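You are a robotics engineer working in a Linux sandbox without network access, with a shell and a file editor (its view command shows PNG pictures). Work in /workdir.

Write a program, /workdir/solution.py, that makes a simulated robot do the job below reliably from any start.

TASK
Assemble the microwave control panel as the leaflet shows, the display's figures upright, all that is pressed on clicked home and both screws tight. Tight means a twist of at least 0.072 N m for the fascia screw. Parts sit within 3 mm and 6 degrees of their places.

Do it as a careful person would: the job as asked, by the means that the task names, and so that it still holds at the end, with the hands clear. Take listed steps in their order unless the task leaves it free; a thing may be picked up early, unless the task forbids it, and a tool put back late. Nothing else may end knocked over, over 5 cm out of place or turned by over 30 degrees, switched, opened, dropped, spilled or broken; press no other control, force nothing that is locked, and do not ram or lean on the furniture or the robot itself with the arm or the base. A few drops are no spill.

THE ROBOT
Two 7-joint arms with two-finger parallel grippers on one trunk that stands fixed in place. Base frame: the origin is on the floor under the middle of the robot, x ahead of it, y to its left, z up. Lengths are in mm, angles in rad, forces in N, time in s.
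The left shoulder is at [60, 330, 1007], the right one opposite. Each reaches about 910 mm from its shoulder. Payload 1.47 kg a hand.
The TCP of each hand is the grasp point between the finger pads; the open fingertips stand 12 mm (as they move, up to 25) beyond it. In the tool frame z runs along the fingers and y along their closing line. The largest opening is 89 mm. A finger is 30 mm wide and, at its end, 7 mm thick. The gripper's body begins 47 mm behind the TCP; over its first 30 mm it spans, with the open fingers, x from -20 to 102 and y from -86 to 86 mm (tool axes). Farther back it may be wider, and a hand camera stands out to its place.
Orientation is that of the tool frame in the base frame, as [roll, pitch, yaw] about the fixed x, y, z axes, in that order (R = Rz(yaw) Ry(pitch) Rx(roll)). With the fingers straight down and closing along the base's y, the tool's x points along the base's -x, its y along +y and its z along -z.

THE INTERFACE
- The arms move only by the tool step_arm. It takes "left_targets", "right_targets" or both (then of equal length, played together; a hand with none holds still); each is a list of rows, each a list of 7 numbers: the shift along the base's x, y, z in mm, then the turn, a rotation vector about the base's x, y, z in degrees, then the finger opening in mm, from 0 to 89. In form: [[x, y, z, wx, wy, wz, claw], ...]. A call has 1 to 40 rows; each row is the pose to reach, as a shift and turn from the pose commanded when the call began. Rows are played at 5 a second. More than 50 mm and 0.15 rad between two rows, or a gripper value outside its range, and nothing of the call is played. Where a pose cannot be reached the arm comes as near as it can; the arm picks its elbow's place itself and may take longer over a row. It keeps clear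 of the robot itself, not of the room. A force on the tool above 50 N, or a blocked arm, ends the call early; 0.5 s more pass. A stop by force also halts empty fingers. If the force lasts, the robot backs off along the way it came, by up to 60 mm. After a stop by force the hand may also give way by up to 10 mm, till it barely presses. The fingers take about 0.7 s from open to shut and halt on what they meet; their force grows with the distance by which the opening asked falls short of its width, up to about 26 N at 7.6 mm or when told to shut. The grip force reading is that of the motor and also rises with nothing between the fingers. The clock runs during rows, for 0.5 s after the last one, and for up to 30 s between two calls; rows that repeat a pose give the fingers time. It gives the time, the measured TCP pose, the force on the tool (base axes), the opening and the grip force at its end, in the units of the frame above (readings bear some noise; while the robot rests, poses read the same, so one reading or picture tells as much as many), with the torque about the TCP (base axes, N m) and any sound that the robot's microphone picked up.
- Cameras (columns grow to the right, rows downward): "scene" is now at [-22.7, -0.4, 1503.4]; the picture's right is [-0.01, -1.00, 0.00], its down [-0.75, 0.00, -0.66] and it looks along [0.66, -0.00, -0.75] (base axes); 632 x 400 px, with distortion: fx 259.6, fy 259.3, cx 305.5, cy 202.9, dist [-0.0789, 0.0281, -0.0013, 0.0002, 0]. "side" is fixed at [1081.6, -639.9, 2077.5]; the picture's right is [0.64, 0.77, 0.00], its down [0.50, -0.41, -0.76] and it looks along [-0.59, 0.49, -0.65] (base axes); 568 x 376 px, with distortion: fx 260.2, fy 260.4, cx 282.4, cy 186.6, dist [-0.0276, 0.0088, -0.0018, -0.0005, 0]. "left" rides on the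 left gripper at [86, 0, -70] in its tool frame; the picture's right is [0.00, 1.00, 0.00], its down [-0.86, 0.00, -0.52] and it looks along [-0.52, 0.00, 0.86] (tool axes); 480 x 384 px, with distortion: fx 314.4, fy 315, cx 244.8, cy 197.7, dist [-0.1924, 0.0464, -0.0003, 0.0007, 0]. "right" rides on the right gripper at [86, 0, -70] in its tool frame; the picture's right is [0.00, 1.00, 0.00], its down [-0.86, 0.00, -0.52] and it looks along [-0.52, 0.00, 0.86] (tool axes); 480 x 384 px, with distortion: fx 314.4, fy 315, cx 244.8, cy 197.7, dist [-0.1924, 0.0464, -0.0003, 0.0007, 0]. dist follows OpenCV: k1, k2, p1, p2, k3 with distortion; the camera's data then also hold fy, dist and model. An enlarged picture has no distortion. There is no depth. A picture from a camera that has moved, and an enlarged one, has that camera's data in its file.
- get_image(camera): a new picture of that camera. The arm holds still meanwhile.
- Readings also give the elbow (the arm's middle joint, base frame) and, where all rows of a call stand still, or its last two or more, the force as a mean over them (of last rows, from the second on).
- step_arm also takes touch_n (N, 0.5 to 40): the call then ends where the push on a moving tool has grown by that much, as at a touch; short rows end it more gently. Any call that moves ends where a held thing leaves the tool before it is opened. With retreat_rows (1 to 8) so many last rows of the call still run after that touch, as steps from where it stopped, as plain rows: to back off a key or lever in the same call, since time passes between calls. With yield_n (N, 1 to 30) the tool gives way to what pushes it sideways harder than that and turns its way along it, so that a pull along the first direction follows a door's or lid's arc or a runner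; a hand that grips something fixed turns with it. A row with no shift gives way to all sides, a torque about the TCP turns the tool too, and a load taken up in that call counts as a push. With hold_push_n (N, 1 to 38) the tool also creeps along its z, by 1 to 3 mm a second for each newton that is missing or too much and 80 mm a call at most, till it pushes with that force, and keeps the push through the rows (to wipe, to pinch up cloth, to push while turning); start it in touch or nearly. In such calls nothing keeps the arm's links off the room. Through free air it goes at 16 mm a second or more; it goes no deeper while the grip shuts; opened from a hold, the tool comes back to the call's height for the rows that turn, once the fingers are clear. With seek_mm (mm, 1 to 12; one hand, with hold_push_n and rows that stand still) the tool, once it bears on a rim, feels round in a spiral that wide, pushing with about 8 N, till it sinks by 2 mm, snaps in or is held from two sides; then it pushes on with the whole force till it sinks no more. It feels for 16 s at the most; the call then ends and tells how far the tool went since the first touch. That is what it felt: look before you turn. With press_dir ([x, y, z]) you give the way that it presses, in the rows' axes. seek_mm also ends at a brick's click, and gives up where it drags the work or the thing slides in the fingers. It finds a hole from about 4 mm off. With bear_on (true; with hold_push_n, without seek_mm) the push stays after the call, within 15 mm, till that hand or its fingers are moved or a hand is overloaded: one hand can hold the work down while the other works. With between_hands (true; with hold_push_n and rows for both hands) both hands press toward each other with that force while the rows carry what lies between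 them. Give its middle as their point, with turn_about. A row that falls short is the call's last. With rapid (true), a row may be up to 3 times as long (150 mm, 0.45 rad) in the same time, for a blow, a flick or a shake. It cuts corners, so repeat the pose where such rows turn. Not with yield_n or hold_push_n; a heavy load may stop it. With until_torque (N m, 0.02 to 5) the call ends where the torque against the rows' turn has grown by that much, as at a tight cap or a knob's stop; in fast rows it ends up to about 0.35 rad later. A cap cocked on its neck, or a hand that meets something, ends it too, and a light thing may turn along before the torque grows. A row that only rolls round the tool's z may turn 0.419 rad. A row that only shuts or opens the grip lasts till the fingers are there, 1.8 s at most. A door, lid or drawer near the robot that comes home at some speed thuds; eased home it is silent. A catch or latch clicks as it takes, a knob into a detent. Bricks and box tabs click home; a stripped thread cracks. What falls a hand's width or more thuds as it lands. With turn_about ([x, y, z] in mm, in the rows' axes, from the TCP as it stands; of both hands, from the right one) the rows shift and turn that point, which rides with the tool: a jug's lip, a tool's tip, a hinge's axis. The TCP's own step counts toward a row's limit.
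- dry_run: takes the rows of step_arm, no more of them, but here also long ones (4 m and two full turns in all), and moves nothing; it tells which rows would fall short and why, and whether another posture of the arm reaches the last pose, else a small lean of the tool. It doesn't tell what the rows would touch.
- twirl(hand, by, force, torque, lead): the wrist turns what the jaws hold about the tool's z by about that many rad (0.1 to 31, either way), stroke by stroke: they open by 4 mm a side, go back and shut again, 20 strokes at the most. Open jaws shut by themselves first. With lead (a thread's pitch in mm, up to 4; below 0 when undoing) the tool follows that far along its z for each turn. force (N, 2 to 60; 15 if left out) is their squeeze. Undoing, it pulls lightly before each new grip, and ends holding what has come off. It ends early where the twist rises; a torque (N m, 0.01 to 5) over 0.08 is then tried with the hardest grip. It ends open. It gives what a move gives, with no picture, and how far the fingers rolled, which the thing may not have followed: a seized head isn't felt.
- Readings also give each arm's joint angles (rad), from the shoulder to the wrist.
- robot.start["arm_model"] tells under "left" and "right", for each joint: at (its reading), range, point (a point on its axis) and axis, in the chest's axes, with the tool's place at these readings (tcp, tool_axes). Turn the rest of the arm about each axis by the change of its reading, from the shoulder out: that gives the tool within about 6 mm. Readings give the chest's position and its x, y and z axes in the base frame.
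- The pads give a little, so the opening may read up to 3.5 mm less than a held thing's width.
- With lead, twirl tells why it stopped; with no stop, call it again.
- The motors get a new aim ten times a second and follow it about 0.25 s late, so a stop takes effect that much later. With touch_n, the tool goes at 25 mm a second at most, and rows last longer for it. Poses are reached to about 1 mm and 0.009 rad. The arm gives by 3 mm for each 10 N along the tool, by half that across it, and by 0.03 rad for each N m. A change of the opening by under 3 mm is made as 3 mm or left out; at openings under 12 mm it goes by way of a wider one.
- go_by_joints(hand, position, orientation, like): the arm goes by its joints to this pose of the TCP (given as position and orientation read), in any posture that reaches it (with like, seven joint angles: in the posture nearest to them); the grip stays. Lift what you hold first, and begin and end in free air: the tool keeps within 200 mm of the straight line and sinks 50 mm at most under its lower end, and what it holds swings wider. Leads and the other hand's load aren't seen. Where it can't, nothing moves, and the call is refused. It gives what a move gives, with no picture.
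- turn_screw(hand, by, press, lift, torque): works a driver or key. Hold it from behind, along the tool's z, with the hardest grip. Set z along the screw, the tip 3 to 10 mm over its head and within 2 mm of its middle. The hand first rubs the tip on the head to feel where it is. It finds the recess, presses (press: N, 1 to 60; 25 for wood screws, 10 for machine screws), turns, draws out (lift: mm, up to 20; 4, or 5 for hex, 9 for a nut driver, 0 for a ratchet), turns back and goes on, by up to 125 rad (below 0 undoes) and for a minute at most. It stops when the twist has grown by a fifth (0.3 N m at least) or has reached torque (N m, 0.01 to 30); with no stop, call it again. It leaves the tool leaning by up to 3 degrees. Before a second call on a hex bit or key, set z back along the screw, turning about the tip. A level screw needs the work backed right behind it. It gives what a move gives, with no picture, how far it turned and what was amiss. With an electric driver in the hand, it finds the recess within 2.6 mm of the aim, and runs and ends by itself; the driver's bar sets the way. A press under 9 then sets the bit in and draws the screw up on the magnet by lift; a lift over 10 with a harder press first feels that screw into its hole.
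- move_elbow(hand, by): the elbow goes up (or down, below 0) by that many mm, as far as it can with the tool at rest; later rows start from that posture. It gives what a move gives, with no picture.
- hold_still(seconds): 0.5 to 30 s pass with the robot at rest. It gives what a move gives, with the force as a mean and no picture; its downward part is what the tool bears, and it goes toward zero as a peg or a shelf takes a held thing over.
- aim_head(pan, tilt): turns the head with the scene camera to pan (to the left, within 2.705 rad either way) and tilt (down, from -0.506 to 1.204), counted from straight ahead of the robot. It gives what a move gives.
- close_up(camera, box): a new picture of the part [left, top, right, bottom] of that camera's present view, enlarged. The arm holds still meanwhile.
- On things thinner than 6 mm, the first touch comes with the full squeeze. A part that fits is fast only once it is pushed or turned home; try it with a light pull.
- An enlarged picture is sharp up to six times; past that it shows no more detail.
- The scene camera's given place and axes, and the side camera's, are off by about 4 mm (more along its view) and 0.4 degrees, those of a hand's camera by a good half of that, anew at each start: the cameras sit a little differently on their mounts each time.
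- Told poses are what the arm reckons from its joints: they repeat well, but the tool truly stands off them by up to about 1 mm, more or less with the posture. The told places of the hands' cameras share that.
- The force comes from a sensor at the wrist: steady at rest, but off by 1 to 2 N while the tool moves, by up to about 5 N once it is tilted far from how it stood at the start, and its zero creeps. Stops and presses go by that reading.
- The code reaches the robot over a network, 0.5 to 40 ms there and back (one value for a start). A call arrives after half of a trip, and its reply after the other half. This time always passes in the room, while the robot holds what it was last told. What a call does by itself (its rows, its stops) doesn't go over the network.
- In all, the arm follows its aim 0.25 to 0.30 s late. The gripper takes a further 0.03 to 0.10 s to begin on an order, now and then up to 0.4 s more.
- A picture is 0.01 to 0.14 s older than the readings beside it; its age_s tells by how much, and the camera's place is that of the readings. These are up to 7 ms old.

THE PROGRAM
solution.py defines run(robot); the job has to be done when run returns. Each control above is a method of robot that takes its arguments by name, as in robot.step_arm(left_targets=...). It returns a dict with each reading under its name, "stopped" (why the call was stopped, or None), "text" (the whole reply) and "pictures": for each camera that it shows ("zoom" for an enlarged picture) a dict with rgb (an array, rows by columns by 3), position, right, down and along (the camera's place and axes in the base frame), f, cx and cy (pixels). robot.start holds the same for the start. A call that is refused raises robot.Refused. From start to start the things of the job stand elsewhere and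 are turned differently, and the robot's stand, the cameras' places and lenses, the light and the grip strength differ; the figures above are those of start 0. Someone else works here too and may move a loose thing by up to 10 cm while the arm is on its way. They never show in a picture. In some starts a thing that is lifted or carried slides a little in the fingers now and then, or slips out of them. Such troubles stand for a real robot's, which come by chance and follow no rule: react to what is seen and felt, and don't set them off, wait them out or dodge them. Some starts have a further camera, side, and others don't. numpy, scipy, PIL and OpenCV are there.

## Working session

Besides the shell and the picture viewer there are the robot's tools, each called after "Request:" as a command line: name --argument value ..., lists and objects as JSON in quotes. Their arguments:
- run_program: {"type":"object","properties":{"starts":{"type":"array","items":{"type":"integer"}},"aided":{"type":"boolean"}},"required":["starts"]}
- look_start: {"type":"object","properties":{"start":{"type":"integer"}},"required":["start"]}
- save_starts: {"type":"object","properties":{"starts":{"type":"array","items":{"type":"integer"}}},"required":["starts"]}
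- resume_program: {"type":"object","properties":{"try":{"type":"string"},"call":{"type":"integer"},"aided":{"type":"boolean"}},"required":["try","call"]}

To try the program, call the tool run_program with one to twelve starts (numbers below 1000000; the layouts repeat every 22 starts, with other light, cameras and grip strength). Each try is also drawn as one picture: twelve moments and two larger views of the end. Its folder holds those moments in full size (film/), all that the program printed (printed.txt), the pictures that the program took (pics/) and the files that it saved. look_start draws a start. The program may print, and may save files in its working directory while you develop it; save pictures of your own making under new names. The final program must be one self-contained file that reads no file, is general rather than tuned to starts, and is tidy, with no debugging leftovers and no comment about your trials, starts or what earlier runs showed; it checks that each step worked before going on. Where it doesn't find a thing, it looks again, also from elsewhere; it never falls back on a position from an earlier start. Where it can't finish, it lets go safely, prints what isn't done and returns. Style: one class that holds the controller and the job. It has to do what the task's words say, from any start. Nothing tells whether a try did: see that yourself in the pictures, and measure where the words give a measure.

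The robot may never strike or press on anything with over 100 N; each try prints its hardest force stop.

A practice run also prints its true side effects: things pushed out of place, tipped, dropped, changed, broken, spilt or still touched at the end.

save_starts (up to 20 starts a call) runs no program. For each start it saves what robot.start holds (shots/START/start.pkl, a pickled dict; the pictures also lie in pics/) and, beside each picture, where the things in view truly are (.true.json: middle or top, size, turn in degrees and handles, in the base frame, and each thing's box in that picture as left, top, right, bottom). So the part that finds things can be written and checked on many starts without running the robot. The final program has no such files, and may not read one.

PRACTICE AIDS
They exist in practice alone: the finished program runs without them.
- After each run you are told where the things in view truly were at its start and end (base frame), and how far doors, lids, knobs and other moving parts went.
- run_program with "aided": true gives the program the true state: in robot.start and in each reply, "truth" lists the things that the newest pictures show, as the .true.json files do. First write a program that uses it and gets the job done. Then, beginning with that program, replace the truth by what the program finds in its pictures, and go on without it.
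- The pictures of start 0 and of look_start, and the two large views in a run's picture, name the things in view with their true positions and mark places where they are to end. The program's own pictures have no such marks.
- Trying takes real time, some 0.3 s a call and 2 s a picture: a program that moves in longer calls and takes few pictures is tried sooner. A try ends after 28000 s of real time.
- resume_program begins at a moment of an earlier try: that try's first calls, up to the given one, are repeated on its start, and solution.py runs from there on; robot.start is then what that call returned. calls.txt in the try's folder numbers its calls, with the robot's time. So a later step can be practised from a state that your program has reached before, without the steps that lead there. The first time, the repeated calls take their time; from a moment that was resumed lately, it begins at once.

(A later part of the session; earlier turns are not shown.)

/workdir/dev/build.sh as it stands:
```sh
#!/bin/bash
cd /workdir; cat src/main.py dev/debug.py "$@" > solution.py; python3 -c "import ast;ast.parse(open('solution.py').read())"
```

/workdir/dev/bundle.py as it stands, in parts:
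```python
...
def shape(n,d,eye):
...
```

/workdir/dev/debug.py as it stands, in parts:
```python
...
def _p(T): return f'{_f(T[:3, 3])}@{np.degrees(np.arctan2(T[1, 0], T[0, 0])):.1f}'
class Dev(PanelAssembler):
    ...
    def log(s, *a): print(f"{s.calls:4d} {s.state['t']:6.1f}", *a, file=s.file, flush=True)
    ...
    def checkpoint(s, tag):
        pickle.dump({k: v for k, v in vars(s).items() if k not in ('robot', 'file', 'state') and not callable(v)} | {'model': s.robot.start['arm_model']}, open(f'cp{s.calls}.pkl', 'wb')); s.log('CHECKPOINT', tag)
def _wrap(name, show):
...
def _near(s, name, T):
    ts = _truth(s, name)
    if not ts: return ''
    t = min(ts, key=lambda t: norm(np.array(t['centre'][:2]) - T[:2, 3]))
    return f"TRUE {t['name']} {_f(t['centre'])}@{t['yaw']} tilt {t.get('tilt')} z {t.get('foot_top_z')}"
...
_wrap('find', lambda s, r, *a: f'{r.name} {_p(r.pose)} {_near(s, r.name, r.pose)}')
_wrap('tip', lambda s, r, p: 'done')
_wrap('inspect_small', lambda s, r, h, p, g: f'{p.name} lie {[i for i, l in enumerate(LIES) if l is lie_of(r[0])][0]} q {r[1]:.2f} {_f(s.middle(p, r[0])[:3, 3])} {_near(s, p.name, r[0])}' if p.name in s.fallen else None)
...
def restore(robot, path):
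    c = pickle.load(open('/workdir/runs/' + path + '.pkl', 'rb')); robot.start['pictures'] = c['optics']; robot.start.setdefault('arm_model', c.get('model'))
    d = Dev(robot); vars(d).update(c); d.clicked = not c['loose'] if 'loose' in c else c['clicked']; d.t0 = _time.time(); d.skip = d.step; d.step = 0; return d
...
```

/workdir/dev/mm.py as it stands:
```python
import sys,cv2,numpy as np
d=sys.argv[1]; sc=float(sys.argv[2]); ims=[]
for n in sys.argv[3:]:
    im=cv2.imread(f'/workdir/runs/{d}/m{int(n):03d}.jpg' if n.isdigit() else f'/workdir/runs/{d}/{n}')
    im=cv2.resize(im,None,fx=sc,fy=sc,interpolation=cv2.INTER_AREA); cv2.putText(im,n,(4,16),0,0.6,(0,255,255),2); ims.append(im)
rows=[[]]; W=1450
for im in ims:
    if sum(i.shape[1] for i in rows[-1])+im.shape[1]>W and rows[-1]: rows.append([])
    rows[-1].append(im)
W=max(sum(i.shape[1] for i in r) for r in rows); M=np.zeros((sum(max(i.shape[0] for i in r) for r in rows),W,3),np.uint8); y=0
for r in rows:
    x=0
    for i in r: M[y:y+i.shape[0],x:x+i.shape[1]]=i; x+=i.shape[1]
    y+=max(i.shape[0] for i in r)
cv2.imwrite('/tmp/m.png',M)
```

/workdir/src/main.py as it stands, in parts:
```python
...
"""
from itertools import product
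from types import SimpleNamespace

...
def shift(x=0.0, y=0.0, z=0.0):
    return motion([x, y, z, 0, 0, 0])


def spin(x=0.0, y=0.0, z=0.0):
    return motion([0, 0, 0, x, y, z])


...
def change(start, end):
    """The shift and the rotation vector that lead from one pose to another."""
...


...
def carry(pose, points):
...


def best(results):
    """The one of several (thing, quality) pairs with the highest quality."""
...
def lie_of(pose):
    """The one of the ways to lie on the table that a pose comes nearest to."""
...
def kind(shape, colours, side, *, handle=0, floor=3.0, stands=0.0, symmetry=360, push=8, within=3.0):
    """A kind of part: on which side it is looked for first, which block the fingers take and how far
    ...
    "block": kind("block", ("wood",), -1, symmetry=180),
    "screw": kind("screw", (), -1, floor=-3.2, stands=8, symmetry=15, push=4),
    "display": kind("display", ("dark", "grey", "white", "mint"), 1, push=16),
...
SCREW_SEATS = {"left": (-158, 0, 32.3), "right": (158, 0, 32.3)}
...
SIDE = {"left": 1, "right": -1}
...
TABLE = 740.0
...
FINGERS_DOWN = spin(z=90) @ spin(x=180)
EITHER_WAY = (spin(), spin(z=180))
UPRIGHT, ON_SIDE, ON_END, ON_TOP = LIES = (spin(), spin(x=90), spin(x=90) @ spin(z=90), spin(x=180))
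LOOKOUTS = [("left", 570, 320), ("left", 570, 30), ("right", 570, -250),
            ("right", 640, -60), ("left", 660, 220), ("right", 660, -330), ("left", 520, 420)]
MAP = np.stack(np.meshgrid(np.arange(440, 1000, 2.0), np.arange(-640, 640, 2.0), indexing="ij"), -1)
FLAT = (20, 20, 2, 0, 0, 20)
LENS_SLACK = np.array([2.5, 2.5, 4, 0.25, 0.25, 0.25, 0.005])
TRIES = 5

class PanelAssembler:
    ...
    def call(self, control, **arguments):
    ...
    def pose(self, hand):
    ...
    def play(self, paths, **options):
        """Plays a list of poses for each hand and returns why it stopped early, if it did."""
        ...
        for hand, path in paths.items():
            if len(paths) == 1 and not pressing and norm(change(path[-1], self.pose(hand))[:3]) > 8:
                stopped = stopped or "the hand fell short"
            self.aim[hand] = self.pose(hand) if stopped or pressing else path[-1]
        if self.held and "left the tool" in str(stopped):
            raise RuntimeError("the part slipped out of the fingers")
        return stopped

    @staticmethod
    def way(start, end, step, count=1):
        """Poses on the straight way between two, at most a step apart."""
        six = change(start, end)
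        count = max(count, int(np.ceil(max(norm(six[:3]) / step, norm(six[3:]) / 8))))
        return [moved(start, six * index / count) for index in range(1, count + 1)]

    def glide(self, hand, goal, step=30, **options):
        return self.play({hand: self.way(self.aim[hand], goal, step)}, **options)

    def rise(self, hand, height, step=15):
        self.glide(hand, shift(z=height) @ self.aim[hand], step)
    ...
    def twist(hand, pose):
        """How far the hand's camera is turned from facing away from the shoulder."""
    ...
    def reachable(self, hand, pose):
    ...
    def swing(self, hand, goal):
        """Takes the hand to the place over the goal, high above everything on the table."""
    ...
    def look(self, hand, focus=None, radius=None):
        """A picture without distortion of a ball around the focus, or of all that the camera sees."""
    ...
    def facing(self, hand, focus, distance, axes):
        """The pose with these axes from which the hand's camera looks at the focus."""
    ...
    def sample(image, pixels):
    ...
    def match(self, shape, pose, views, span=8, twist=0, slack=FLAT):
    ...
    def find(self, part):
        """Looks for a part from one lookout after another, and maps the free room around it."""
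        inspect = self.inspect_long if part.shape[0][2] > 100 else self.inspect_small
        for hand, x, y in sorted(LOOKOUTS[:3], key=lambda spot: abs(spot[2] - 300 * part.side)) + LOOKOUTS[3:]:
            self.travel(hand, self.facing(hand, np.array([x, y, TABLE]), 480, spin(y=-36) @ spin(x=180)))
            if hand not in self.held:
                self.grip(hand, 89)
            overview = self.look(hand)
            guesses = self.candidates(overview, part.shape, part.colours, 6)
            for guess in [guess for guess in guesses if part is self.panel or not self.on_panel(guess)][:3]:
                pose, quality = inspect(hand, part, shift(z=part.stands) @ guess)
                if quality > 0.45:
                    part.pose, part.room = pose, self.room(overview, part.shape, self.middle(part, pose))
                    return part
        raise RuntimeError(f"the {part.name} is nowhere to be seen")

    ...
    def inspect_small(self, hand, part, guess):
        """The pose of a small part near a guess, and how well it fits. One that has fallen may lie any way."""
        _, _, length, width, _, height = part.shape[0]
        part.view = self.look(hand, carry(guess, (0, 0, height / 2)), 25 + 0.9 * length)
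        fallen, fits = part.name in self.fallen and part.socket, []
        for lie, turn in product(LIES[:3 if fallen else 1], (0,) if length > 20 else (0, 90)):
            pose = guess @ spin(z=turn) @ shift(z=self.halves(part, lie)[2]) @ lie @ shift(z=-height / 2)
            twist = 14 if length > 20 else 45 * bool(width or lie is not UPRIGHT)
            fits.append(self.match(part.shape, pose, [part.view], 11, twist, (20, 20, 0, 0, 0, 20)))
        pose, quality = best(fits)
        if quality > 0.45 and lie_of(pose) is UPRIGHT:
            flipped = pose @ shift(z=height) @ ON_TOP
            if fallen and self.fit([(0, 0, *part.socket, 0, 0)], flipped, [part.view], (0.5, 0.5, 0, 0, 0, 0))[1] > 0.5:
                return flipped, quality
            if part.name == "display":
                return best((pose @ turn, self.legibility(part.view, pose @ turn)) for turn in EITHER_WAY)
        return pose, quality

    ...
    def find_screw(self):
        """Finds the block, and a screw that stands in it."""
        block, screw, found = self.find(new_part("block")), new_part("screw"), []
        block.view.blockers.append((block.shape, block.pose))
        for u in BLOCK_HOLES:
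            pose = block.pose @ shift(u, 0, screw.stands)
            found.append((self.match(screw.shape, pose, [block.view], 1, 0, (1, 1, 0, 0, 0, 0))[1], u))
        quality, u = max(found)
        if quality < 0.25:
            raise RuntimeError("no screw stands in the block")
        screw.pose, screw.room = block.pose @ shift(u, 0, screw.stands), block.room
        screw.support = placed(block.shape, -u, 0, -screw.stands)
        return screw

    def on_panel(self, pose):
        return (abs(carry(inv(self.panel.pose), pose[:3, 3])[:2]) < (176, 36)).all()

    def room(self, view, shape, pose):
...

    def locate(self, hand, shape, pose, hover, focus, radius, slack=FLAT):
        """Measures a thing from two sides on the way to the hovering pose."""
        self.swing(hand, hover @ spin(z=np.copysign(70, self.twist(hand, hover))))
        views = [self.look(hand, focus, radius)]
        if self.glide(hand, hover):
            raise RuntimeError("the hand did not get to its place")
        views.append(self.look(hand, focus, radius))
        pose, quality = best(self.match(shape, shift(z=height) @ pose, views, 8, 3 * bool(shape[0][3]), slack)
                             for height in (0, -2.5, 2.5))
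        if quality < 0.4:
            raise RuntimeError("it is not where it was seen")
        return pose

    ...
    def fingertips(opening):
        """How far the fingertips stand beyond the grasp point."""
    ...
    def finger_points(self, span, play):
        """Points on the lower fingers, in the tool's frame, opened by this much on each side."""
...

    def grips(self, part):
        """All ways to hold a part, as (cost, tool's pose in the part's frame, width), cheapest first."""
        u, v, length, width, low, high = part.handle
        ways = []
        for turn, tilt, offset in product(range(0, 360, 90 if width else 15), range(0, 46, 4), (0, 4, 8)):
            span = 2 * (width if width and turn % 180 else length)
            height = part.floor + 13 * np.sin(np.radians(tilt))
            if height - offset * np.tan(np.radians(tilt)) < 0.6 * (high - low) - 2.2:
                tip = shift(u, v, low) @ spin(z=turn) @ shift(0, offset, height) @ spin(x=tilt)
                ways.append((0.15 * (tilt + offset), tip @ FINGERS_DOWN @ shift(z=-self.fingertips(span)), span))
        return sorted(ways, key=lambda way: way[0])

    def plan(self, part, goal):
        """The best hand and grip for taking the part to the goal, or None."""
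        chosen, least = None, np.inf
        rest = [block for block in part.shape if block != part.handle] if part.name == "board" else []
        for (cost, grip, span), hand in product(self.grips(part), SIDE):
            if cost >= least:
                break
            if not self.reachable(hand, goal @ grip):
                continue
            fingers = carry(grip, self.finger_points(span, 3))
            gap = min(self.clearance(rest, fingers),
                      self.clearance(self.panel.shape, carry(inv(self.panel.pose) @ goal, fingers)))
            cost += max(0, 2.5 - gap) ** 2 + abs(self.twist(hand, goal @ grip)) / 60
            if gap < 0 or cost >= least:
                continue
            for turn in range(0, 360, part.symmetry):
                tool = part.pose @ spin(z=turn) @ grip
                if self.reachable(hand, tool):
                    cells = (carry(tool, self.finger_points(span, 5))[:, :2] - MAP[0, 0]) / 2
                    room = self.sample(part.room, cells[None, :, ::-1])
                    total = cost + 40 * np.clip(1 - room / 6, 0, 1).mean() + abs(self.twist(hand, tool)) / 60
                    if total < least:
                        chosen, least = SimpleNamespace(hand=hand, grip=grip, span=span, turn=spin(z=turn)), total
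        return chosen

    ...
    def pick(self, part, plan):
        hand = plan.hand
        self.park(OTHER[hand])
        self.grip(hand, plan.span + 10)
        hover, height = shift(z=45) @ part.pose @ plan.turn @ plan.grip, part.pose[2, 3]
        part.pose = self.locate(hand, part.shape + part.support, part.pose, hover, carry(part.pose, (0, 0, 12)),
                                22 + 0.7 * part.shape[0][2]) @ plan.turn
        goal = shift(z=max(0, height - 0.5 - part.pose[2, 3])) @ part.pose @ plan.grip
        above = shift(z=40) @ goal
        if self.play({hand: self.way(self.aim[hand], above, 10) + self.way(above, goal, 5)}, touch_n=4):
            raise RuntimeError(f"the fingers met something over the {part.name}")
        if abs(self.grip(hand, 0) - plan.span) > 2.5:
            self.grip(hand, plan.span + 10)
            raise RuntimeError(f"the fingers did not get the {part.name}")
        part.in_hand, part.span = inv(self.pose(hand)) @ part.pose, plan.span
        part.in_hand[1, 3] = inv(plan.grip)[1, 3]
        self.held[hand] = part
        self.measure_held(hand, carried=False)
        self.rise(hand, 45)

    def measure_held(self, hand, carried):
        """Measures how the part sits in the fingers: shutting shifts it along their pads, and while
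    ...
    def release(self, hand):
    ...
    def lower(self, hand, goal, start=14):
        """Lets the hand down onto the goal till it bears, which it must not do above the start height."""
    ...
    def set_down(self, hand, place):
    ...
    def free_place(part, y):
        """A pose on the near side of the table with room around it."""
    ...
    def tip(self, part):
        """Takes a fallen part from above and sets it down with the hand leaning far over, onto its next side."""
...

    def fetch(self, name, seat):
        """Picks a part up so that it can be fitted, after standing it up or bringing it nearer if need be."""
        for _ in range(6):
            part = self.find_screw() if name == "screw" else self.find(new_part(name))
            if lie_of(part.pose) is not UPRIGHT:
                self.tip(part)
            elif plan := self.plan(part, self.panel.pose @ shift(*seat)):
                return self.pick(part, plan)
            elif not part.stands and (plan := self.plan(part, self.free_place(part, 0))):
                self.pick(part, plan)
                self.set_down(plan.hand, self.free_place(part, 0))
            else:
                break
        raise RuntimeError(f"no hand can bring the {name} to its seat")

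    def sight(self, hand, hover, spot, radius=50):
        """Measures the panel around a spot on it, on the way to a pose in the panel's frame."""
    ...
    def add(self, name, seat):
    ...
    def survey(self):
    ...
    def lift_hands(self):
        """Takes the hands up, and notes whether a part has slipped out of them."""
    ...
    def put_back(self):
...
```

View /tmp/m.png

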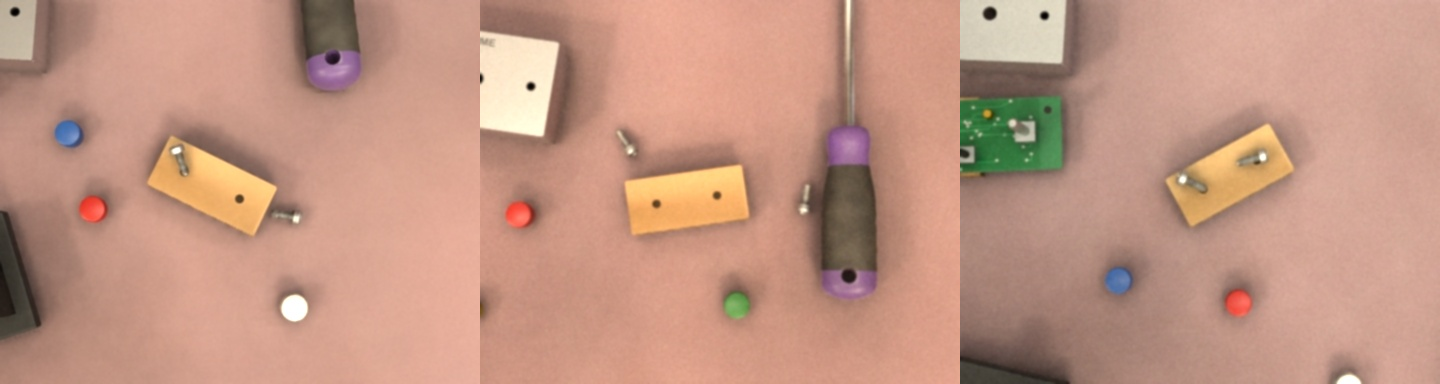

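```bash
cd /workdir; cp src/main.py src/main_v7.py; grep -h "find_screw q" runs/059*/log.txt runs/062*/log.txt | awk '{print $5}' | paste - - | tr '\n' ';' | sed 's/q=//g; s/\t/ /g'; echo; python3 - <<'E'
p='/workdir/src/main.py'; s=open(p).read()
def rep(a,b):
    global s
    assert s.count(a)==1,(s.count(a),a); s=s.replace(a,b)
rep('''"screw": kind("screw", (), -1,''','''"screw": kind("screw", ("grey", "white", "dark"), -1,''')
rep('''UPRIGHT, ON_SIDE, ON_END, ON_TOP = LIES = (spin(), spin(x=90), spin(x=90) @ spin(z=90), spin(x=180))
''','''LIES = (spin(), spin(x=90), spin(x=90) @ spin(z=90), spin(x=180), spin(x=80))
UPRIGHT, ON_SIDE, ON_END, ON_TOP, ON_RIM = LIES
FALLEN_SCREW = shift(z=4.6) @ ON_RIM @ shift(z=-15.4)
''')
rep('''        inspect = self.inspect_long if part.shape[0][2] > 100 else self.inspect_small
''','''        inspect = self.inspect_long if part.shape[0][2] > 100 else self.inspect_small
        inspect, count = (self.inspect_screw, 12) if part.name == "screw" else (inspect, 3)
''')
rep('''part.colours, 6)
            for guess in [guess for guess in guesses if part is self.panel or not self.on_panel(guess)][:3]:
''','''part.colours, 2 * count)
            for guess in [guess for guess in guesses if part is self.panel or not self.covers(self.panel, guess)][:count]:
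''')
rep('''    @staticmethod
    def halves(''','''    def inspect_screw(self, hand, screw, guess):
        """The pose of a screw that lies near a guess, on the table or on its block, and how well it fits."""
        guess[2, 3] = TABLE + self.covers(screw.block, guess) * screw.block.shape[0][5]
        view = self.look(hand, guess[:3, 3], 30)
        return best(self.match(screw.shape, guess @ spin(z=turn) @ FALLEN_SCREW, [view], 11, 30, (20, 20, 0, 0, 0, 20))
                    for turn in range(0, 360, 60))

    @staticmethod
    def halves(''')
rep('''        """Finds the block, and a screw that stands in it."""''','''        """Finds the block, and a screw that stands in it or else one that has fallen."""''')
rep('''        if quality < 0.25:
            raise RuntimeError("no screw stands in the block")
''','''        if quality < 0.25:
            screw.block = block
            return self.find(screw)
''')
rep('''    def on_panel(self, pose):
        return (abs(carry(inv(self.panel.pose), pose[:3, 3])[:2]) < (176, 36)).all()
''','''    @staticmethod
    def covers(part, pose):
        return (abs(carry(inv(part.pose), pose[:3, 3])[:2]) < part.shape[0][2:4]).all()
''')
rep('''        if self.play({hand: self.way(self.aim[hand], above, 10) + self.way(above, goal, 5)}, touch_n=4):
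''','''        if lie_of(part.pose) is ON_RIM:
            self.lower(hand, goal, 4)
        elif self.play({hand: self.way(self.aim[hand], above, 10) + self.way(above, goal, 5)}, touch_n=4):
''')
rep('''    def fetch(self, name, seat):''','''    def retrieve(self, screw, hand):
        """Takes a fallen screw by its head with the hand nearly level, if it lies at the table's near edge and
        points away from it. Otherwise lays it there, turned as far toward that as the wrist allows."""
        span, place = 2 * screw.shape[0][2], self.free_place(screw, 150 * SIDE[hand])
        fingers, ways = FINGERS_DOWN @ shift(z=-self.fingertips(span)), []
        error = change(screw.pose, place @ FALLEN_SCREW)
        if abs(error[0]) < 25 and abs(error[1]) < 120 and abs(error[5]) < 35:
            return self.pick(screw, SimpleNamespace(hand=hand, grip=shift(0, 11, 10.8) @ fingers, span=span, turn=UPRIGHT))
        for hand, turn, offset, yaw in product(SIDE, EITHER_WAY, (0, -8, 8), (0, -90, 90)):
            grip, goal = inv(FALLEN_SCREW) @ shift(0, offset, 0) @ turn @ fingers, place @ spin(z=yaw) @ FALLEN_SCREW
            if self.reachable(hand, screw.pose @ grip) and self.reachable(hand, goal @ grip):
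                ways.append((abs(yaw) + abs(offset) / 8 + self.crowding(screw, screw.pose @ grip, span), hand, grip, goal))
        if not ways:
            raise RuntimeError("no hand reaches the fallen screw")
        _, hand, grip, goal = min(ways, key=lambda way: way[0])
        self.pick(screw, SimpleNamespace(hand=hand, grip=grip, span=span, turn=UPRIGHT))
        self.set_down(hand, goal)

    def fetch(self, name, seat):''')
rep('''            if lie_of(part.pose) is not UPRIGHT:
                self.tip(part)
            elif plan := self.plan(part, self.panel.pose @ shift(*seat)):
                return self.pick(part, plan)
''','''            if lie_of(part.pose) is ON_RIM:
                self.retrieve(part, "left" if seat[0] < 0 else "right")
            elif lie_of(part.pose) is not UPRIGHT:
                self.tip(part)
            elif plan := self.plan(part, self.panel.pose @ shift(*seat)):
                self.pick(part, plan)
''')
rep('''            else:
                break
        raise RuntimeError(f"no hand can bring''','''            else:
                break
            if self.held:
                return
        raise RuntimeError(f"no hand can bring''')
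rep('''                    cells = (carry(tool, self.finger_points(span, 5))[:, :2] - MAP[0, 0]) / 2
                    room = self.sample(part.room, cells[None, :, ::-1])
                    total = cost + 40 * np.clip(1 - room / 6, 0, 1).mean() + abs(self.twist(hand, tool)) / 60
''','''                    total = cost + self.crowding(part, tool, span) + abs(self.twist(hand, tool)) / 60
''')
rep('''    def grips(self, part):''','''    def crowding(self, part, tool, span):
        """A cost for how near the open fingers come to the things around a part."""
        cells = (carry(tool, self.finger_points(span, 5))[:, :2] - MAP[0, 0]) / 2
        return 40 * np.clip(1 - self.sample(part.room, cells[None, :, ::-1]) / 6, 0, 1).mean()

    def grips(self, part):''')
open(p,'w').write(s)
E
cat > /tmp/e.py <<'E'
def run(robot):
    s = restore(robot, RESUME); s.fallen.add('screw')
    for i in range(2):
        try:
            s.fetch('screw', SCREW_SEATS[('right', 'left')[i]])
            (hand, part), = s.held.items()
            s.swing(hand, s.panel.pose @ shift(*SCREW_SEATS[hand]) @ inv(part.in_hand)); s.measure_held(hand, True)
            s.swing(hand, shift(0, 0, 0) @ s.panel.pose @ shift(0, 0, 50) @ inv(part.in_hand))
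            s.glide(hand, s.panel.pose @ shift(0, 0, 40) @ inv(part.in_hand)); s.release(hand)
        except (RuntimeError, robot.Refused) as e: s.log('ERR', e); s.lift_hands(); s.put_back()
RESUME = '063_start110/cp74'
E
dev/build.sh /tmp/e.py; cat runs/063_start110/calls.txt | tail -2
```

```text
0.39 0.47;0.32 0.21;0.70 0.61;0.20 0.52;0.53 0.46;0.09 0.47;0.47 0.46;0.09 0.51;0.30 0.69;0.50 0.14;0.72 0.70;0.46 0.67;0.36 0.15;0.73 0.51;0.11 0.64;0.45 0.53;0.28 0.16;0.41 0.55;0.53 0.10;0.37 0.39;0.39 0.11;0.65 0.61;0.12 0.58;0.66 0.62;0.12 0.51;0.68 0.65;0.14 0.61;0.57 0.65;0.57 0.07;
73 98.1 s get_image
74 98.2 s close_up
```

```bash
cd /workdir; python3 - <<'E'
p='/workdir/src/main.py'; s=open(p).read()
def rep(a,b):
    global s
    assert s.count(a)==1,(s.count(a),a); s=s.replace(a,b)
rep('''        if quality < 0.25:
            screw.block = block
            return self.find(screw)
''','''        if quality < (0.45 if "screw" in self.fallen else 0.25):
            screw.block = block
            with suppress(RuntimeError):
                return self.find(screw)
''')
rep('from itertools import product\n','from contextlib import suppress\nfrom itertools import product\n')
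open(p,'w').write(s)
p='/workdir/dev/debug.py'; s=open(p).read()
s=s.replace("_wrap('tip',","_wrap('retrieve', lambda s, r, *a: 'done')\n_wrap('inspect_screw', lambda s, r, h, p, g: f'q {r[1]:.2f} {_p(r[0] @ shift(z=8.4))} {_near(s, p.name, r[0])}')\n_wrap('tip',")
open(p,'w').write(s)
E
dev/build.sh /tmp/e.py
```

```text
(no output)
```

Request:
resume_program --try "063_start110" --call 74 --aided true

```text
start 110: the program ran to its end; ended at 188 s after 70 calls; force stops 0; side effects: none; picture: runs/064_start110/film.png
truly, at the start (base frame, mm): panel housing middle [608.0, 13.0, 759.0], turned -72.0 degrees; panel circuit board middle [741.0, 29.0, 768.0], turned -89.0 degrees; panel fascia middle [818.0, 6.0, 755.0], turned -93.0 degrees; display module middle [625.0, 312.0, 751.0], turned -60.0 degrees; plug-in relay middle [672.0, 218.0, 748.0], turned -90.0 degrees; plug-in relay middle [593.0, 395.0, 748.0], turned -120.0 degrees; buzzer middle [641.0, 413.0, 747.0], turned -75.0 degrees; blue panel button middle [744.0, -180.0, 746.0], turned -92.0 degrees; yellow panel button middle [567.0, -229.0, 746.0], turned -113.0 degrees; white panel button middle [641.0, -315.0, 746.0], turned -109.0 degrees; red panel button middle [698.0, -195.0, 746.0], turned -86.0 degrees; green panel button middle [557.0, -271.0, 746.0], turned -89.0 degrees; panel knob middle [688.0, 324.0, 748.0], turned -73.0 degrees; panel knob middle [762.0, 415.0, 748.0], turned -73.0 degrees; fascia screw middle [720.0, -250.0, 757.0], turned -116.0 degrees; fascia screw middle [705.0, -282.0, 757.0], turned -116.0 degrees
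truly, at the end (base frame, mm): panel housing middle [608.0, 13.0, 759.0], turned -72.0 degrees; panel circuit board middle [741.0, 29.0, 768.0], turned -89.0 degrees; panel fascia middle [818.0, 6.0, 755.0], turned -93.0 degrees; display module middle [625.0, 312.0, 751.0], turned -60.0 degrees; plug-in relay middle [672.0, 218.0, 748.0], turned -90.0 degrees; plug-in relay middle [593.0, 395.0, 748.0], turned -120.0 degrees; buzzer middle [641.0, 413.0, 747.0], turned -75.0 degrees; blue panel button middle [744.0, -180.0, 746.0], turned -92.0 degrees; yellow panel button middle [567.0, -229.0, 746.0], turned -113.0 degrees; red panel button middle [698.0, -195.0, 746.0], turned -86.0 degrees; green panel button middle [557.0, -271.0, 746.0], turned -89.0 degrees; panel knob middle [688.0, 324.0, 748.0], turned -73.0 degrees; panel knob middle [762.0, 415.0, 748.0], turned -73.0 degrees; fascia screw middle [602.0, 16.0, 758.0], turned 151.0 degrees; fascia screw middle [695.0, -311.0, 743.0], turned 173.0 degrees; board rest middle [741.0, 29.0, 745.0], turned -89.0 degrees
```

```bash
cd /workdir; grep -v " m[0-9]* inspect_" runs/064_start110/log.txt | cut -c1-175 | sed 's/TRUE fascia screw/T/; s/  */ /g'
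```

```text
 77 99.5 find block [714.1 -266.1 740.0]@-116.1 
 77 99.5 m022 find_screw q=0.56 [721.5 -250.5 748.0]@-116.1 d [-0.6 -0.6 0.0 0.0 0.0 0.0]
 77 99.5 m023 find_screw q=0.18 [706.0 -281.5 748.0]@-116.1 d [-0.2 0.7 0.0 0.0 0.0 0.0]
 77 99.5 plan right tilt 0 grip [-0.0 0.0 35.4]@90.0 twist -3/1
 82 107.2 m024 locate q=0.81 [719.9 -250.1 747.5]@-116.0 d [-2.1 -0.2 -0.5 0.0 0.0 0.1]
 82 107.2 m025 locate q=0.81 [719.9 -250.1 747.5]@-116.0 d [-2.1 -0.2 2.0 0.0 0.0 0.1]
 82 107.2 m026 locate q=0.81 [719.9 -250.1 747.6]@-116.0 d [-2.1 -0.2 -2.9 0.0 0.0 0.1]
 84 111.0 grip 9.3 26.4
 85 111.0 m027 measure_held q=0.85 [719.5 -249.6 747.5]@-86.0 d [-0.4 0.1 -0.0 0.1 -0.1 -0.0] [0.85]
 85 111.0 measure_held [719.5 -249.6 747.5]@-86.0 tilt 0.2 T [726.0 -250.0 759.0]@-90.0 tilt 77 z [751.0, 768.0]
 89 114.2 m028 measure_held q=0.72 [657.4 -138.2 842.3]@-71.5 d [0.4 0.3 -7.7 0.4 -1.2 -0.0] [0.59, 0.57, 0.62, 0.67, 0.72]
 89 114.2 measure_held [657.4 -138.2 842.3]@-71.5 tilt 1.4 T [664.0 -137.0 862.0]@-75.0 tilt 77 z [854.0, 870.0]
 98 124.7 find block [712.8 -265.4 740.0]@-116.0 
 98 124.7 m030 find_screw q=0.13 [719.9 -250.0 748.0]@-116.0 d [-0.7 -0.7 0.0 0.0 0.0 0.0]
 98 124.7 m031 find_screw q=0.14 [704.6 -281.5 748.0]@-116.0 d [-0.3 0.1 0.0 0.0 0.0 0.0]
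 100 124.7 inspect_screw q 0.63 [704.0 35.1 743.4]@-81.9 T [703.0 34.0 743.0]@-80.0 tilt 79 z [737.0, 750.0]
 100 124.7 find screw [712.2 36.3 741.9]@-81.9 T [703.0 34.0 743.0]@-80.0 tilt 79 z [737.0, 750.0]
 106 135.0 m038 locate q=0.90 [711.0 34.2 742.3]@-79.9 d [-1.2 -2.1 0.3 -0.0 -0.0 2.1]
 106 135.0 m039 locate q=0.77 [713.6 34.7 741.3]@-80.0 d [1.4 -1.6 1.8 -0.0 -0.0 2.0]
 106 135.0 m040 locate q=0.86 [711.0 34.1 742.5]@-79.9 d [-1.1 -2.1 -1.9 0.0 -0.0 2.0]
 108 139.2 lower err [0.2 -0.1 0.3 -0.1 0.2 0.1] F [-0.2 0.5 0.8]
 109 140.4 grip 8.7 26.6
 110 140.4 m041 measure_held q=0.79 [711.0 33.9 741.8]@-79.9 d [-0.0 -0.1 -0.5 -0.0 -0.1 -0.0] [0.79]
 110 140.4 measure_held [711.0 33.9 741.8]@-79.9 tilt 80.1 T [703.0 33.0 745.0]@-77.0 tilt 79 z [738.0, 753.0]
 116 151.3 lower err [0.3 -0.0 -0.0 -0.0 -0.1 -0.0] F [0.2 -0.1 0.4]
 118 153.6 retrieve done
 123 159.7 find block [713.0 -266.0 740.0]@-116.1 
 123 159.7 m043 find_screw q=0.11 [720.6 -250.1 748.0]@-116.1 d [-0.4 -0.3 0.0 0.0 0.0 0.0]
 123 159.7 m044 find_screw q=0.14 [704.8 -281.9 748.0]@-116.1 d [-0.3 0.2 0.0 0.0 0.0 0.0]
 125 159.7 inspect_screw q 0.32 [648.3 -313.3 743.4]@-178.2 T [695.0 -311.0 743.0]@173.0 tilt 80 z [736.0, 751.0]
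 126 159.7 inspect_screw q 0.48 [534.9 10.0 743.4]@-112.2 T [539.0 13.0 743.0]@-87.0 tilt 80 z [736.0, 751.0]
 126 159.7 find screw [542.5 6.9 741.9]@-112.2 T [539.0 13.0 743.0]@-87.0 tilt 80 z [736.0, 751.0]
 132 170.6 m057 locate q=0.56 [545.3 7.1 741.2]@-114.4 d [2.8 0.2 -0.7 -0.0 0.0 -2.2]
 132 170.6 m058 locate q=0.58 [545.7 7.1 739.0]@-113.9 d [3.2 0.1 -0.4 -0.0 0.0 -1.7]
 132 170.6 m059 locate q=0.58 [544.3 7.0 742.8]@-113.8 d [1.8 0.1 -1.6 -0.0 0.0 -1.6]
 134 174.9 lower err [-0.3 0.2 -0.4 0.0 -0.1 0.0] F [-0.4 -0.3 1.4]
 135 176.2 grip 9.6 26.4
 136 176.2 m060 measure_held q=0.62 [544.5 7.2 743.5]@-113.8 d [0.2 0.2 0.7 0.2 0.2 0.0] [0.62]
 136 176.2 measure_held [544.5 7.2 743.5]@-113.8 tilt 79.7 T [539.0 13.0 743.0]@-88.0 tilt 80 z [736.0, 751.0]
 137 177.4 retrieve done
 140 182.6 m061 measure_held q=0.55 [557.6 161.7 848.8]@-71.6 d [-0.1 0.0 -0.1 -0.1 0.3 -0.0] [0.55, 0.53, 0.5, 0.38, 0.28]
 140 182.6 measure_held [557.6 161.7 848.8]@-71.6 tilt 0.4 T [556.0 164.0 856.0]@-51.0 tilt 24 z [846.0, 867.0]
```

```bash
cd /workdir; grep " m0[45][0-9] inspect_screw" runs/064_start110/log.txt | tail -6 | cut -c1-80; python3 dev/mm.py 064_start110 0.75 22 24 27 28 38 41 57 60
```

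```text
 126  159.7     m051 inspect_screw q=0.44 [548.8 15.8 741.9]@-88.3 d [-0.3 3.8 0
 126  159.7     m052 inspect_screw q=0.27 [553.0 26.9 741.9]@-21.0 d [11.4 1.7 0
 126  159.7     m053 inspect_screw q=0.39 [526.8 27.8 741.9]@26.5 d [0.4 2.7 0.0
 126  159.7     m054 inspect_screw q=0.07 [516.6 -1.8 741.9]@123.5 d [-2.3 -13.8
 126  159.7     m055 inspect_screw q=0.34 [531.5 4.9 741.9]@170.1 d [5.0 6.1 0.0
 126  159.7     m056 inspect_screw q=0.48 [542.5 6.9 741.9]@-112.2 d [1.0 8.1 0.
```

View /tmp/m.png

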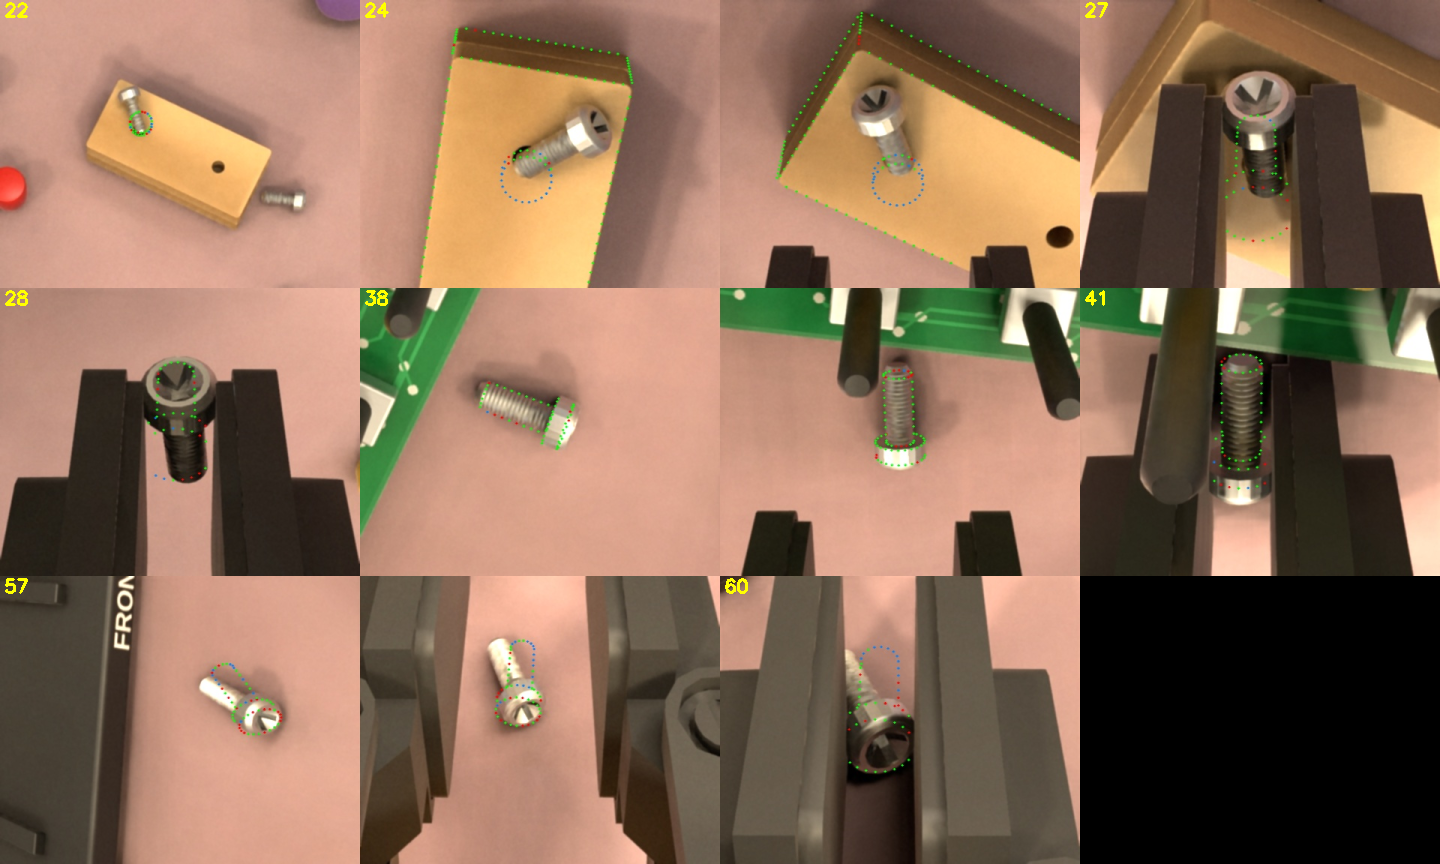

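```bash
cd /workdir; python3 - <<'E'
p='/workdir/src/main.py'; s=open(p).read()
def rep(a,b):
    global s
    assert s.count(a)==1,(s.count(a),a); s=s.replace(a,b)
rep('''        if quality < (0.45 if "screw" in self.fallen else 0.25):''','''        if quality < 0.25 or "screw" in self.fallen:''')
rep('''        view = self.look(hand, guess[:3, 3], 30)
        return best(self.match(screw.shape, guess @ spin(z=turn) @ FALLEN_SCREW, [view], 11, 30, (20, 20, 0, 0, 0, 20))
                    for turn in range(0, 360, 60))
''','''        self.swing(hand, self.facing(hand, guess[:3, 3], 250, LOOKING_DOWN))
        view = self.look(hand, guess[:3, 3], 26)
        pose, quality = best(self.match(screw.shape, guess @ spin(z=turn) @ FALLEN_SCREW, [view], 11, 30, ON_TABLE)
                             for turn in range(0, 360, 45))
        return pose, quality ** 2
''')
rep('''FLAT = (20, 20, 2, 0, 0, 20)
''','''FLAT = (20, 20, 2, 0, 0, 20)
ON_TABLE = (20, 20, 0, 0, 0, 20)
''')
rep('[part.view], 11, twist, (20, 20, 0, 0, 0, 20))','[part.view], 11, twist, ON_TABLE)')
s=s.replace('spin(y=-36) @ spin(x=180)','LOOKING_DOWN')
rep('''EITHER_WAY = ''','''LOOKING_DOWN = spin(y=-36) @ spin(x=180)
EITHER_WAY = ''')
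rep('''        pose, quality = best(self.match(shape, shift(z=height) @ pose, views, 8, 3 * bool(shape[0][3]), slack)
                             for height in (0, -2.5, 2.5))
''','''        twist = 3 * bool(shape[0][3]) if lie_of(pose) is UPRIGHT else 30
        pose, quality = best(self.match(shape, shift(z=height) @ pose, views, 8, twist) for height in (0, -2.5, 2.5))
''')
rep('def locate(self, hand, shape, pose, hover, focus, radius, slack=FLAT):','def locate(self, hand, shape, pose, hover, focus, radius):')
rep('(self.inspect_screw, 12)','(self.inspect_screw, 8)')
open(p,'w').write(s)
E
grep -n "self.locate(" src/main.py | cut -c1-60
cat > /tmp/e.py <<'E'
def run(robot):
    s = Dev(robot); s.survey()
    s.fetch('screw', SCREW_SEATS['right'])
    (hand, part), = s.held.items(); s.held.clear()
    path = s.way(s.aim[hand], shift(3, 2, 50) @ s.aim[hand], 20)
    s.play({hand: path[:-1]}); s.claw[hand] = 20; s.play({hand: path[-1:] * 8})
    s.call('hold_still', seconds=3); s.fallen.add('screw'); s.checkpoint('drop')
    for i in range(2):
        try:
            s.fetch('screw', SCREW_SEATS[('right', 'left')[s.calls % 2]])
            (hand, part), = s.held.items()
            s.swing(hand, s.panel.pose @ shift(*SCREW_SEATS[hand]) @ inv(part.in_hand)); s.measure_held(hand, True)
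            s.swing(hand, shift(0, 0, 0) @ s.panel.pose @ shift(0, 0, 50) @ inv(part.in_hand))
            s.glide(hand, s.panel.pose @ shift(0, 0, 40) @ inv(part.in_hand)); s.release(hand)
        except (RuntimeError, robot.Refused) as e: s.log('ERR', e); s.lift_hands(); s.put_back()
E
dev/build.sh /tmp/e.py
cat > dev/sc.sh <<'E'
for d in "$@"; do echo "== $d"; grep -v " m[0-9]* inspect_\| m0[01][0-9] \|calibrate\|find housing\|find block\|find screw\| plan \|CHECK" $d/log.txt | awk '/ locate /{q=q" "$5; next} {if(q!=""){print "   locate" q; q=""} print}' | sed 's/TRUE fascia screw/T/; s/  */ /g; s/ z \[.*//; s/\.0\b//g; s/ d \[.*//; s/ F \[.*//' | cut -d' ' -f2,4- | cut -c1-110; done
E
chmod +x dev/sc.sh
```

```text
790:        part.pose = self.locate(hand, part.shape + part.
905:        self.panel.pose = self.locate(hand, self.panel.s
924:        rest = self.locate(hand, fascia.shape, fascia.po
```

Request:
run_program --starts '[111,115,118,120]' --aided true

```text
start 111: the program ran to its end; ended at 402 s after 345 calls; force stops 0; side effects: none; picture: runs/065_start111/film.png
truly, at the start (base frame, mm): panel housing middle [643.0, 70.0, 759.0], turned -85.0 degrees; panel circuit board middle [740.0, 50.0, 768.0], turned -90.0 degrees; panel fascia middle [822.0, 78.0, 755.0], turned -94.0 degrees; display module middle [610.0, 300.0, 751.0], turned -63.0 degrees; plug-in relay middle [678.0, 282.0, 748.0], turned -82.0 degrees; plug-in relay middle [628.0, 366.0, 748.0], turned -71.0 degrees; buzzer middle [603.0, 447.0, 747.0], turned -50.0 degrees; blue panel button middle [741.0, -251.0, 746.0], turned -63.0 degrees; yellow panel button middle [564.0, -164.0, 746.0], turned -86.0 degrees; white panel button middle [602.0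, -272.0, 746.0], turned -88.0 degrees; red panel button middle [707.0, -153.0, 746.0], turned -95.0 degrees; green panel button middle [719.0, -193.0, 746.0], turned -88.0 degrees; panel knob middle [719.0, 332.0, 748.0], turned -116.0 degrees; panel knob middle [774.0, 387.0, 748.0], turned -104.0 degrees; fascia screw middle [772.0, -192.0, 757.0], turned -98.0 degrees; purple screwdriver middle [615.0, -378.0, 755.0], turned 14.0 degrees
truly, at the end (base frame, mm): panel housing middle [643.0, 70.0, 759.0], turned -85.0 degrees; panel circuit board middle [740.0, 50.0, 768.0], turned -90.0 degrees; panel fascia middle [822.0, 78.0, 755.0], turned -94.0 degrees; display module middle [610.0, 300.0, 751.0], turned -63.0 degrees; plug-in relay middle [678.0, 282.0, 748.0], turned -82.0 degrees; plug-in relay middle [628.0, 366.0, 748.0], turned -71.0 degrees; buzzer middle [603.0, 447.0, 747.0], turned -50.0 degrees; blue panel button middle [741.0, -251.0, 746.0], turned -63.0 degrees; yellow panel button middle [564.0, -164.0, 746.0], turned -86.0 degrees; white panel button middle [602.0, -272.0, 746.0], turned -88.0 degrees; red panel button middle [707.0, -153.0, 746.0], turned -95.0 degrees; green panel button middle [719.0, -193.0, 746.0], turned -88.0 degrees; panel knob middle [719.0, 332.0, 748.0], turned -116.0 degrees; panel knob middle [774.0, 387.0, 748.0], turned -104.0 degrees; fascia screw middle [644.0, 71.0, 765.0], turned -98.0 degrees; board rest middle [740.0, 50.0, 745.0], turned -90.0 degrees

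start 115: the program ran to its end; ended at 324 s after 254 calls; force stops 0; side effects: none; picture: runs/065_start115/film.png
truly, at the start (base frame, mm): panel housing middle [614.0, 76.0, 759.0], turned -87.0 degrees; panel circuit board middle [725.0, 112.0, 768.0], turned -82.0 degrees; panel fascia middle [837.0, -8.0, 755.0], turned -98.0 degrees; display module middle [533.0, 242.0, 751.0], turned -95.0 degrees; plug-in relay middle [636.0, 287.0, 748.0], turned -105.0 degrees; plug-in relay middle [653.0, 326.0, 748.0], turned -110.0 degrees; buzzer middle [577.0, 407.0, 747.0], turned -82.0 degrees; blue panel button middle [557.0, -155.0, 746.0], turned -123.0 degrees; yellow panel button middle [684.0, -124.0, 746.0], turned -107.0 degrees; white panel button middle [591.0, -192.0, 746.0], turned -94.0 degrees; red panel button middle [741.0, -154.0, 746.0], turned -105.0 degrees; green panel button middle [688.0, -285.0, 746.0], turned -101.0 degrees; panel knob middle [879.0, 241.0, 748.0], turned -117.0 degrees; panel knob middle [808.0, 255.0, 748.0], turned -118.0 degrees
truly, at the end (base frame, mm): panel housing middle [614.0, 76.0, 759.0], turned -87.0 degrees; panel circuit board middle [725.0, 112.0, 768.0], turned -82.0 degrees; panel fascia middle [837.0, -8.0, 755.0], turned -98.0 degrees; display module middle [533.0, 242.0, 751.0], turned -95.0 degrees; plug-in relay middle [636.0, 287.0, 748.0], turned -105.0 degrees; blue panel button middle [557.0, -155.0, 746.0], turned -123.0 degrees; white panel button middle [591.0, -192.0, 746.0], turned -94.0 degrees; panel knob middle [879.0, 241.0, 748.0], turned -117.0 degrees; panel knob middle [808.0, 255.0, 748.0], turned -118.0 degrees; fascia screw middle [614.0,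 76.0, 765.0], turned -72.0 degrees; fascia screw middle [612.0, 65.0, 761.0], turned 43.0 degrees; board rest middle [725.0, 112.0, 745.0], turned -82.0 degrees; fascia screw block middle [750.0, -255.0, 748.0], turned -82.0 degrees; leaflet middle [1035.0, -49.0, 873.0], turned -94.0 degrees

start 118: the program ran to its end; ended at 273 s after 217 calls; force stops 0; side effects: none; picture: runs/065_start118/film.png
truly, at the start (base frame, mm): panel housing middle [599.0, 63.0, 759.0], turned -103.0 degrees; panel circuit board middle [737.0, 35.0, 768.0], turned -88.0 degrees; panel fascia middle [815.0, 55.0, 755.0], turned -93.0 degrees; display module middle [559.0, 318.0, 751.0], turned -79.0 degrees; plug-in relay middle [746.0, 210.0, 748.0], turned -71.0 degrees; plug-in relay middle [606.0, 307.0, 748.0], turned -98.0 degrees; buzzer middle [783.0, 357.0, 747.0], turned -119.0 degrees; blue panel button middle [654.0, -145.0, 746.0], turned -129.0 degrees; yellow panel button middle [545.0, -166.0, 746.0], turned -122.0 degrees; white panel button middle [593.0, -280.0, 746.0], turned -91.0 degrees; red panel button middle [641.0, -216.0, 746.0], turned -86.0 degrees; green panel button middle [548.0, -206.0, 746.0], turned -112.0 degrees; panel knob middle [819.0, 289.0, 748.0], turned -97.0 degrees; panel knob middle [717.0, 330.0, 748.0], turned -83.0 degrees; fascia screw middle [708.0, -195.0, 757.0], turned -61.0 degrees; fascia screw middle [725.0, -227.0, 757.0], turned -61.0 degrees
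truly, at the end (base frame, mm): panel housing middle [599.0, 63.0, 759.0], turned -103.0 degrees; panel circuit board middle [737.0, 35.0, 768.0], turned -88.0 degrees; panel fascia middle [815.0, 55.0, 755.0], turned -93.0 degrees; display module middle [559.0, 318.0, 751.0], turned -79.0 degrees; plug-in relay middle [746.0, 210.0, 748.0], turned -71.0 degrees; plug-in relay middle [606.0, 307.0, 748.0], turned -98.0 degrees; buzzer middle [783.0, 357.0, 747.0], turned -119.0 degrees; blue panel button middle [654.0, -145.0, 746.0], turned -129.0 degrees; yellow panel button middle [545.0, -166.0, 746.0], turned -122.0 degrees; white panel button middle [593.0, -280.0, 746.0], turned -91.0 degrees; red panel button middle [641.0, -216.0, 746.0], turned -86.0 degrees; green panel button middle [548.0, -206.0, 746.0], turned -112.0 degrees; panel knob middle [819.0, 289.0, 748.0], turned -97.0 degrees; panel knob middle [717.0, 330.0, 748.0], turned -83.0 degrees; fascia screw middle [593.0, 56.0, 755.0], turned 47.0 degrees; fascia screw middle [701.0, -251.0, 743.0], turned -38.0 degrees

start 120: the program ran to its end; ended at 402 s after 346 calls; force stops 0; side effects: none; picture: runs/065_start120/film.png
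truly, at the start (base frame, mm): panel housing middle [624.0, 23.0, 759.0], turned -81.0 degrees; panel circuit board middle [739.0, 65.0, 768.0], turned -88.0 degrees; panel fascia middle [817.0, 25.0, 755.0], turned -88.0 degrees; display module middle [644.0, 341.0, 751.0], turned -80.0 degrees; plug-in relay middle [588.0, 310.0, 748.0], turned -68.0 degrees; plug-in relay middle [715.0, 359.0, 748.0], turned -61.0 degrees; buzzer middle [614.0, 408.0, 747.0], turned -99.0 degrees; blue panel button middle [667.0, -275.0, 746.0], turned -79.0 degrees; yellow panel button middle [534.0, -180.0, 746.0], turned -81.0 degrees; white panel button middle [569.0, -203.0, 746.0], turned -79.0 degrees; red panel button middle [653.0, -217.0, 746.0], turned -108.0 degrees; green panel button middle [524.0, -251.0, 746.0], turned -67.0 degrees; panel knob middle [837.0, 250.0, 748.0], turned -60.0 degrees; panel knob middle [774.0, 307.0, 748.0], turned -128.0 degrees; fascia screw middle [736.0, -188.0, 757.0], turned -69.0 degrees; fascia screw middle [750.0, -222.0, 757.0], turned -69.0 degrees
truly, at the end (base frame, mm): panel housing middle [624.0, 23.0, 759.0], turned -81.0 degrees; panel circuit board middle [739.0, 65.0, 768.0], turned -88.0 degrees; panel fascia middle [817.0, 25.0, 755.0], turned -88.0 degrees; display module middle [644.0, 341.0, 751.0], turned -80.0 degrees; plug-in relay middle [588.0, 310.0, 748.0], turned -68.0 degrees; plug-in relay middle [715.0, 359.0, 748.0], turned -61.0 degrees; buzzer middle [614.0, 408.0, 747.0], turned -99.0 degrees; blue panel button middle [667.0, -275.0, 746.0], turned -79.0 degrees; yellow panel button middle [534.0, -180.0, 746.0], turned -81.0 degrees; white panel button middle [569.0, -203.0, 746.0],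 turned -79.0 degrees; red panel button middle [653.0, -217.0, 746.0], turned -108.0 degrees; green panel button middle [524.0, -251.0, 746.0], turned -67.0 degrees; panel knob middle [837.0, 250.0, 748.0], turned -60.0 degrees; panel knob middle [774.0, 307.0, 748.0], turned -128.0 degrees; fascia screw middle [629.0, -10.0, 755.0], turned -26.0 degrees; fascia screw middle [746.0, -227.0, 759.0], turned -50.0 degrees
```

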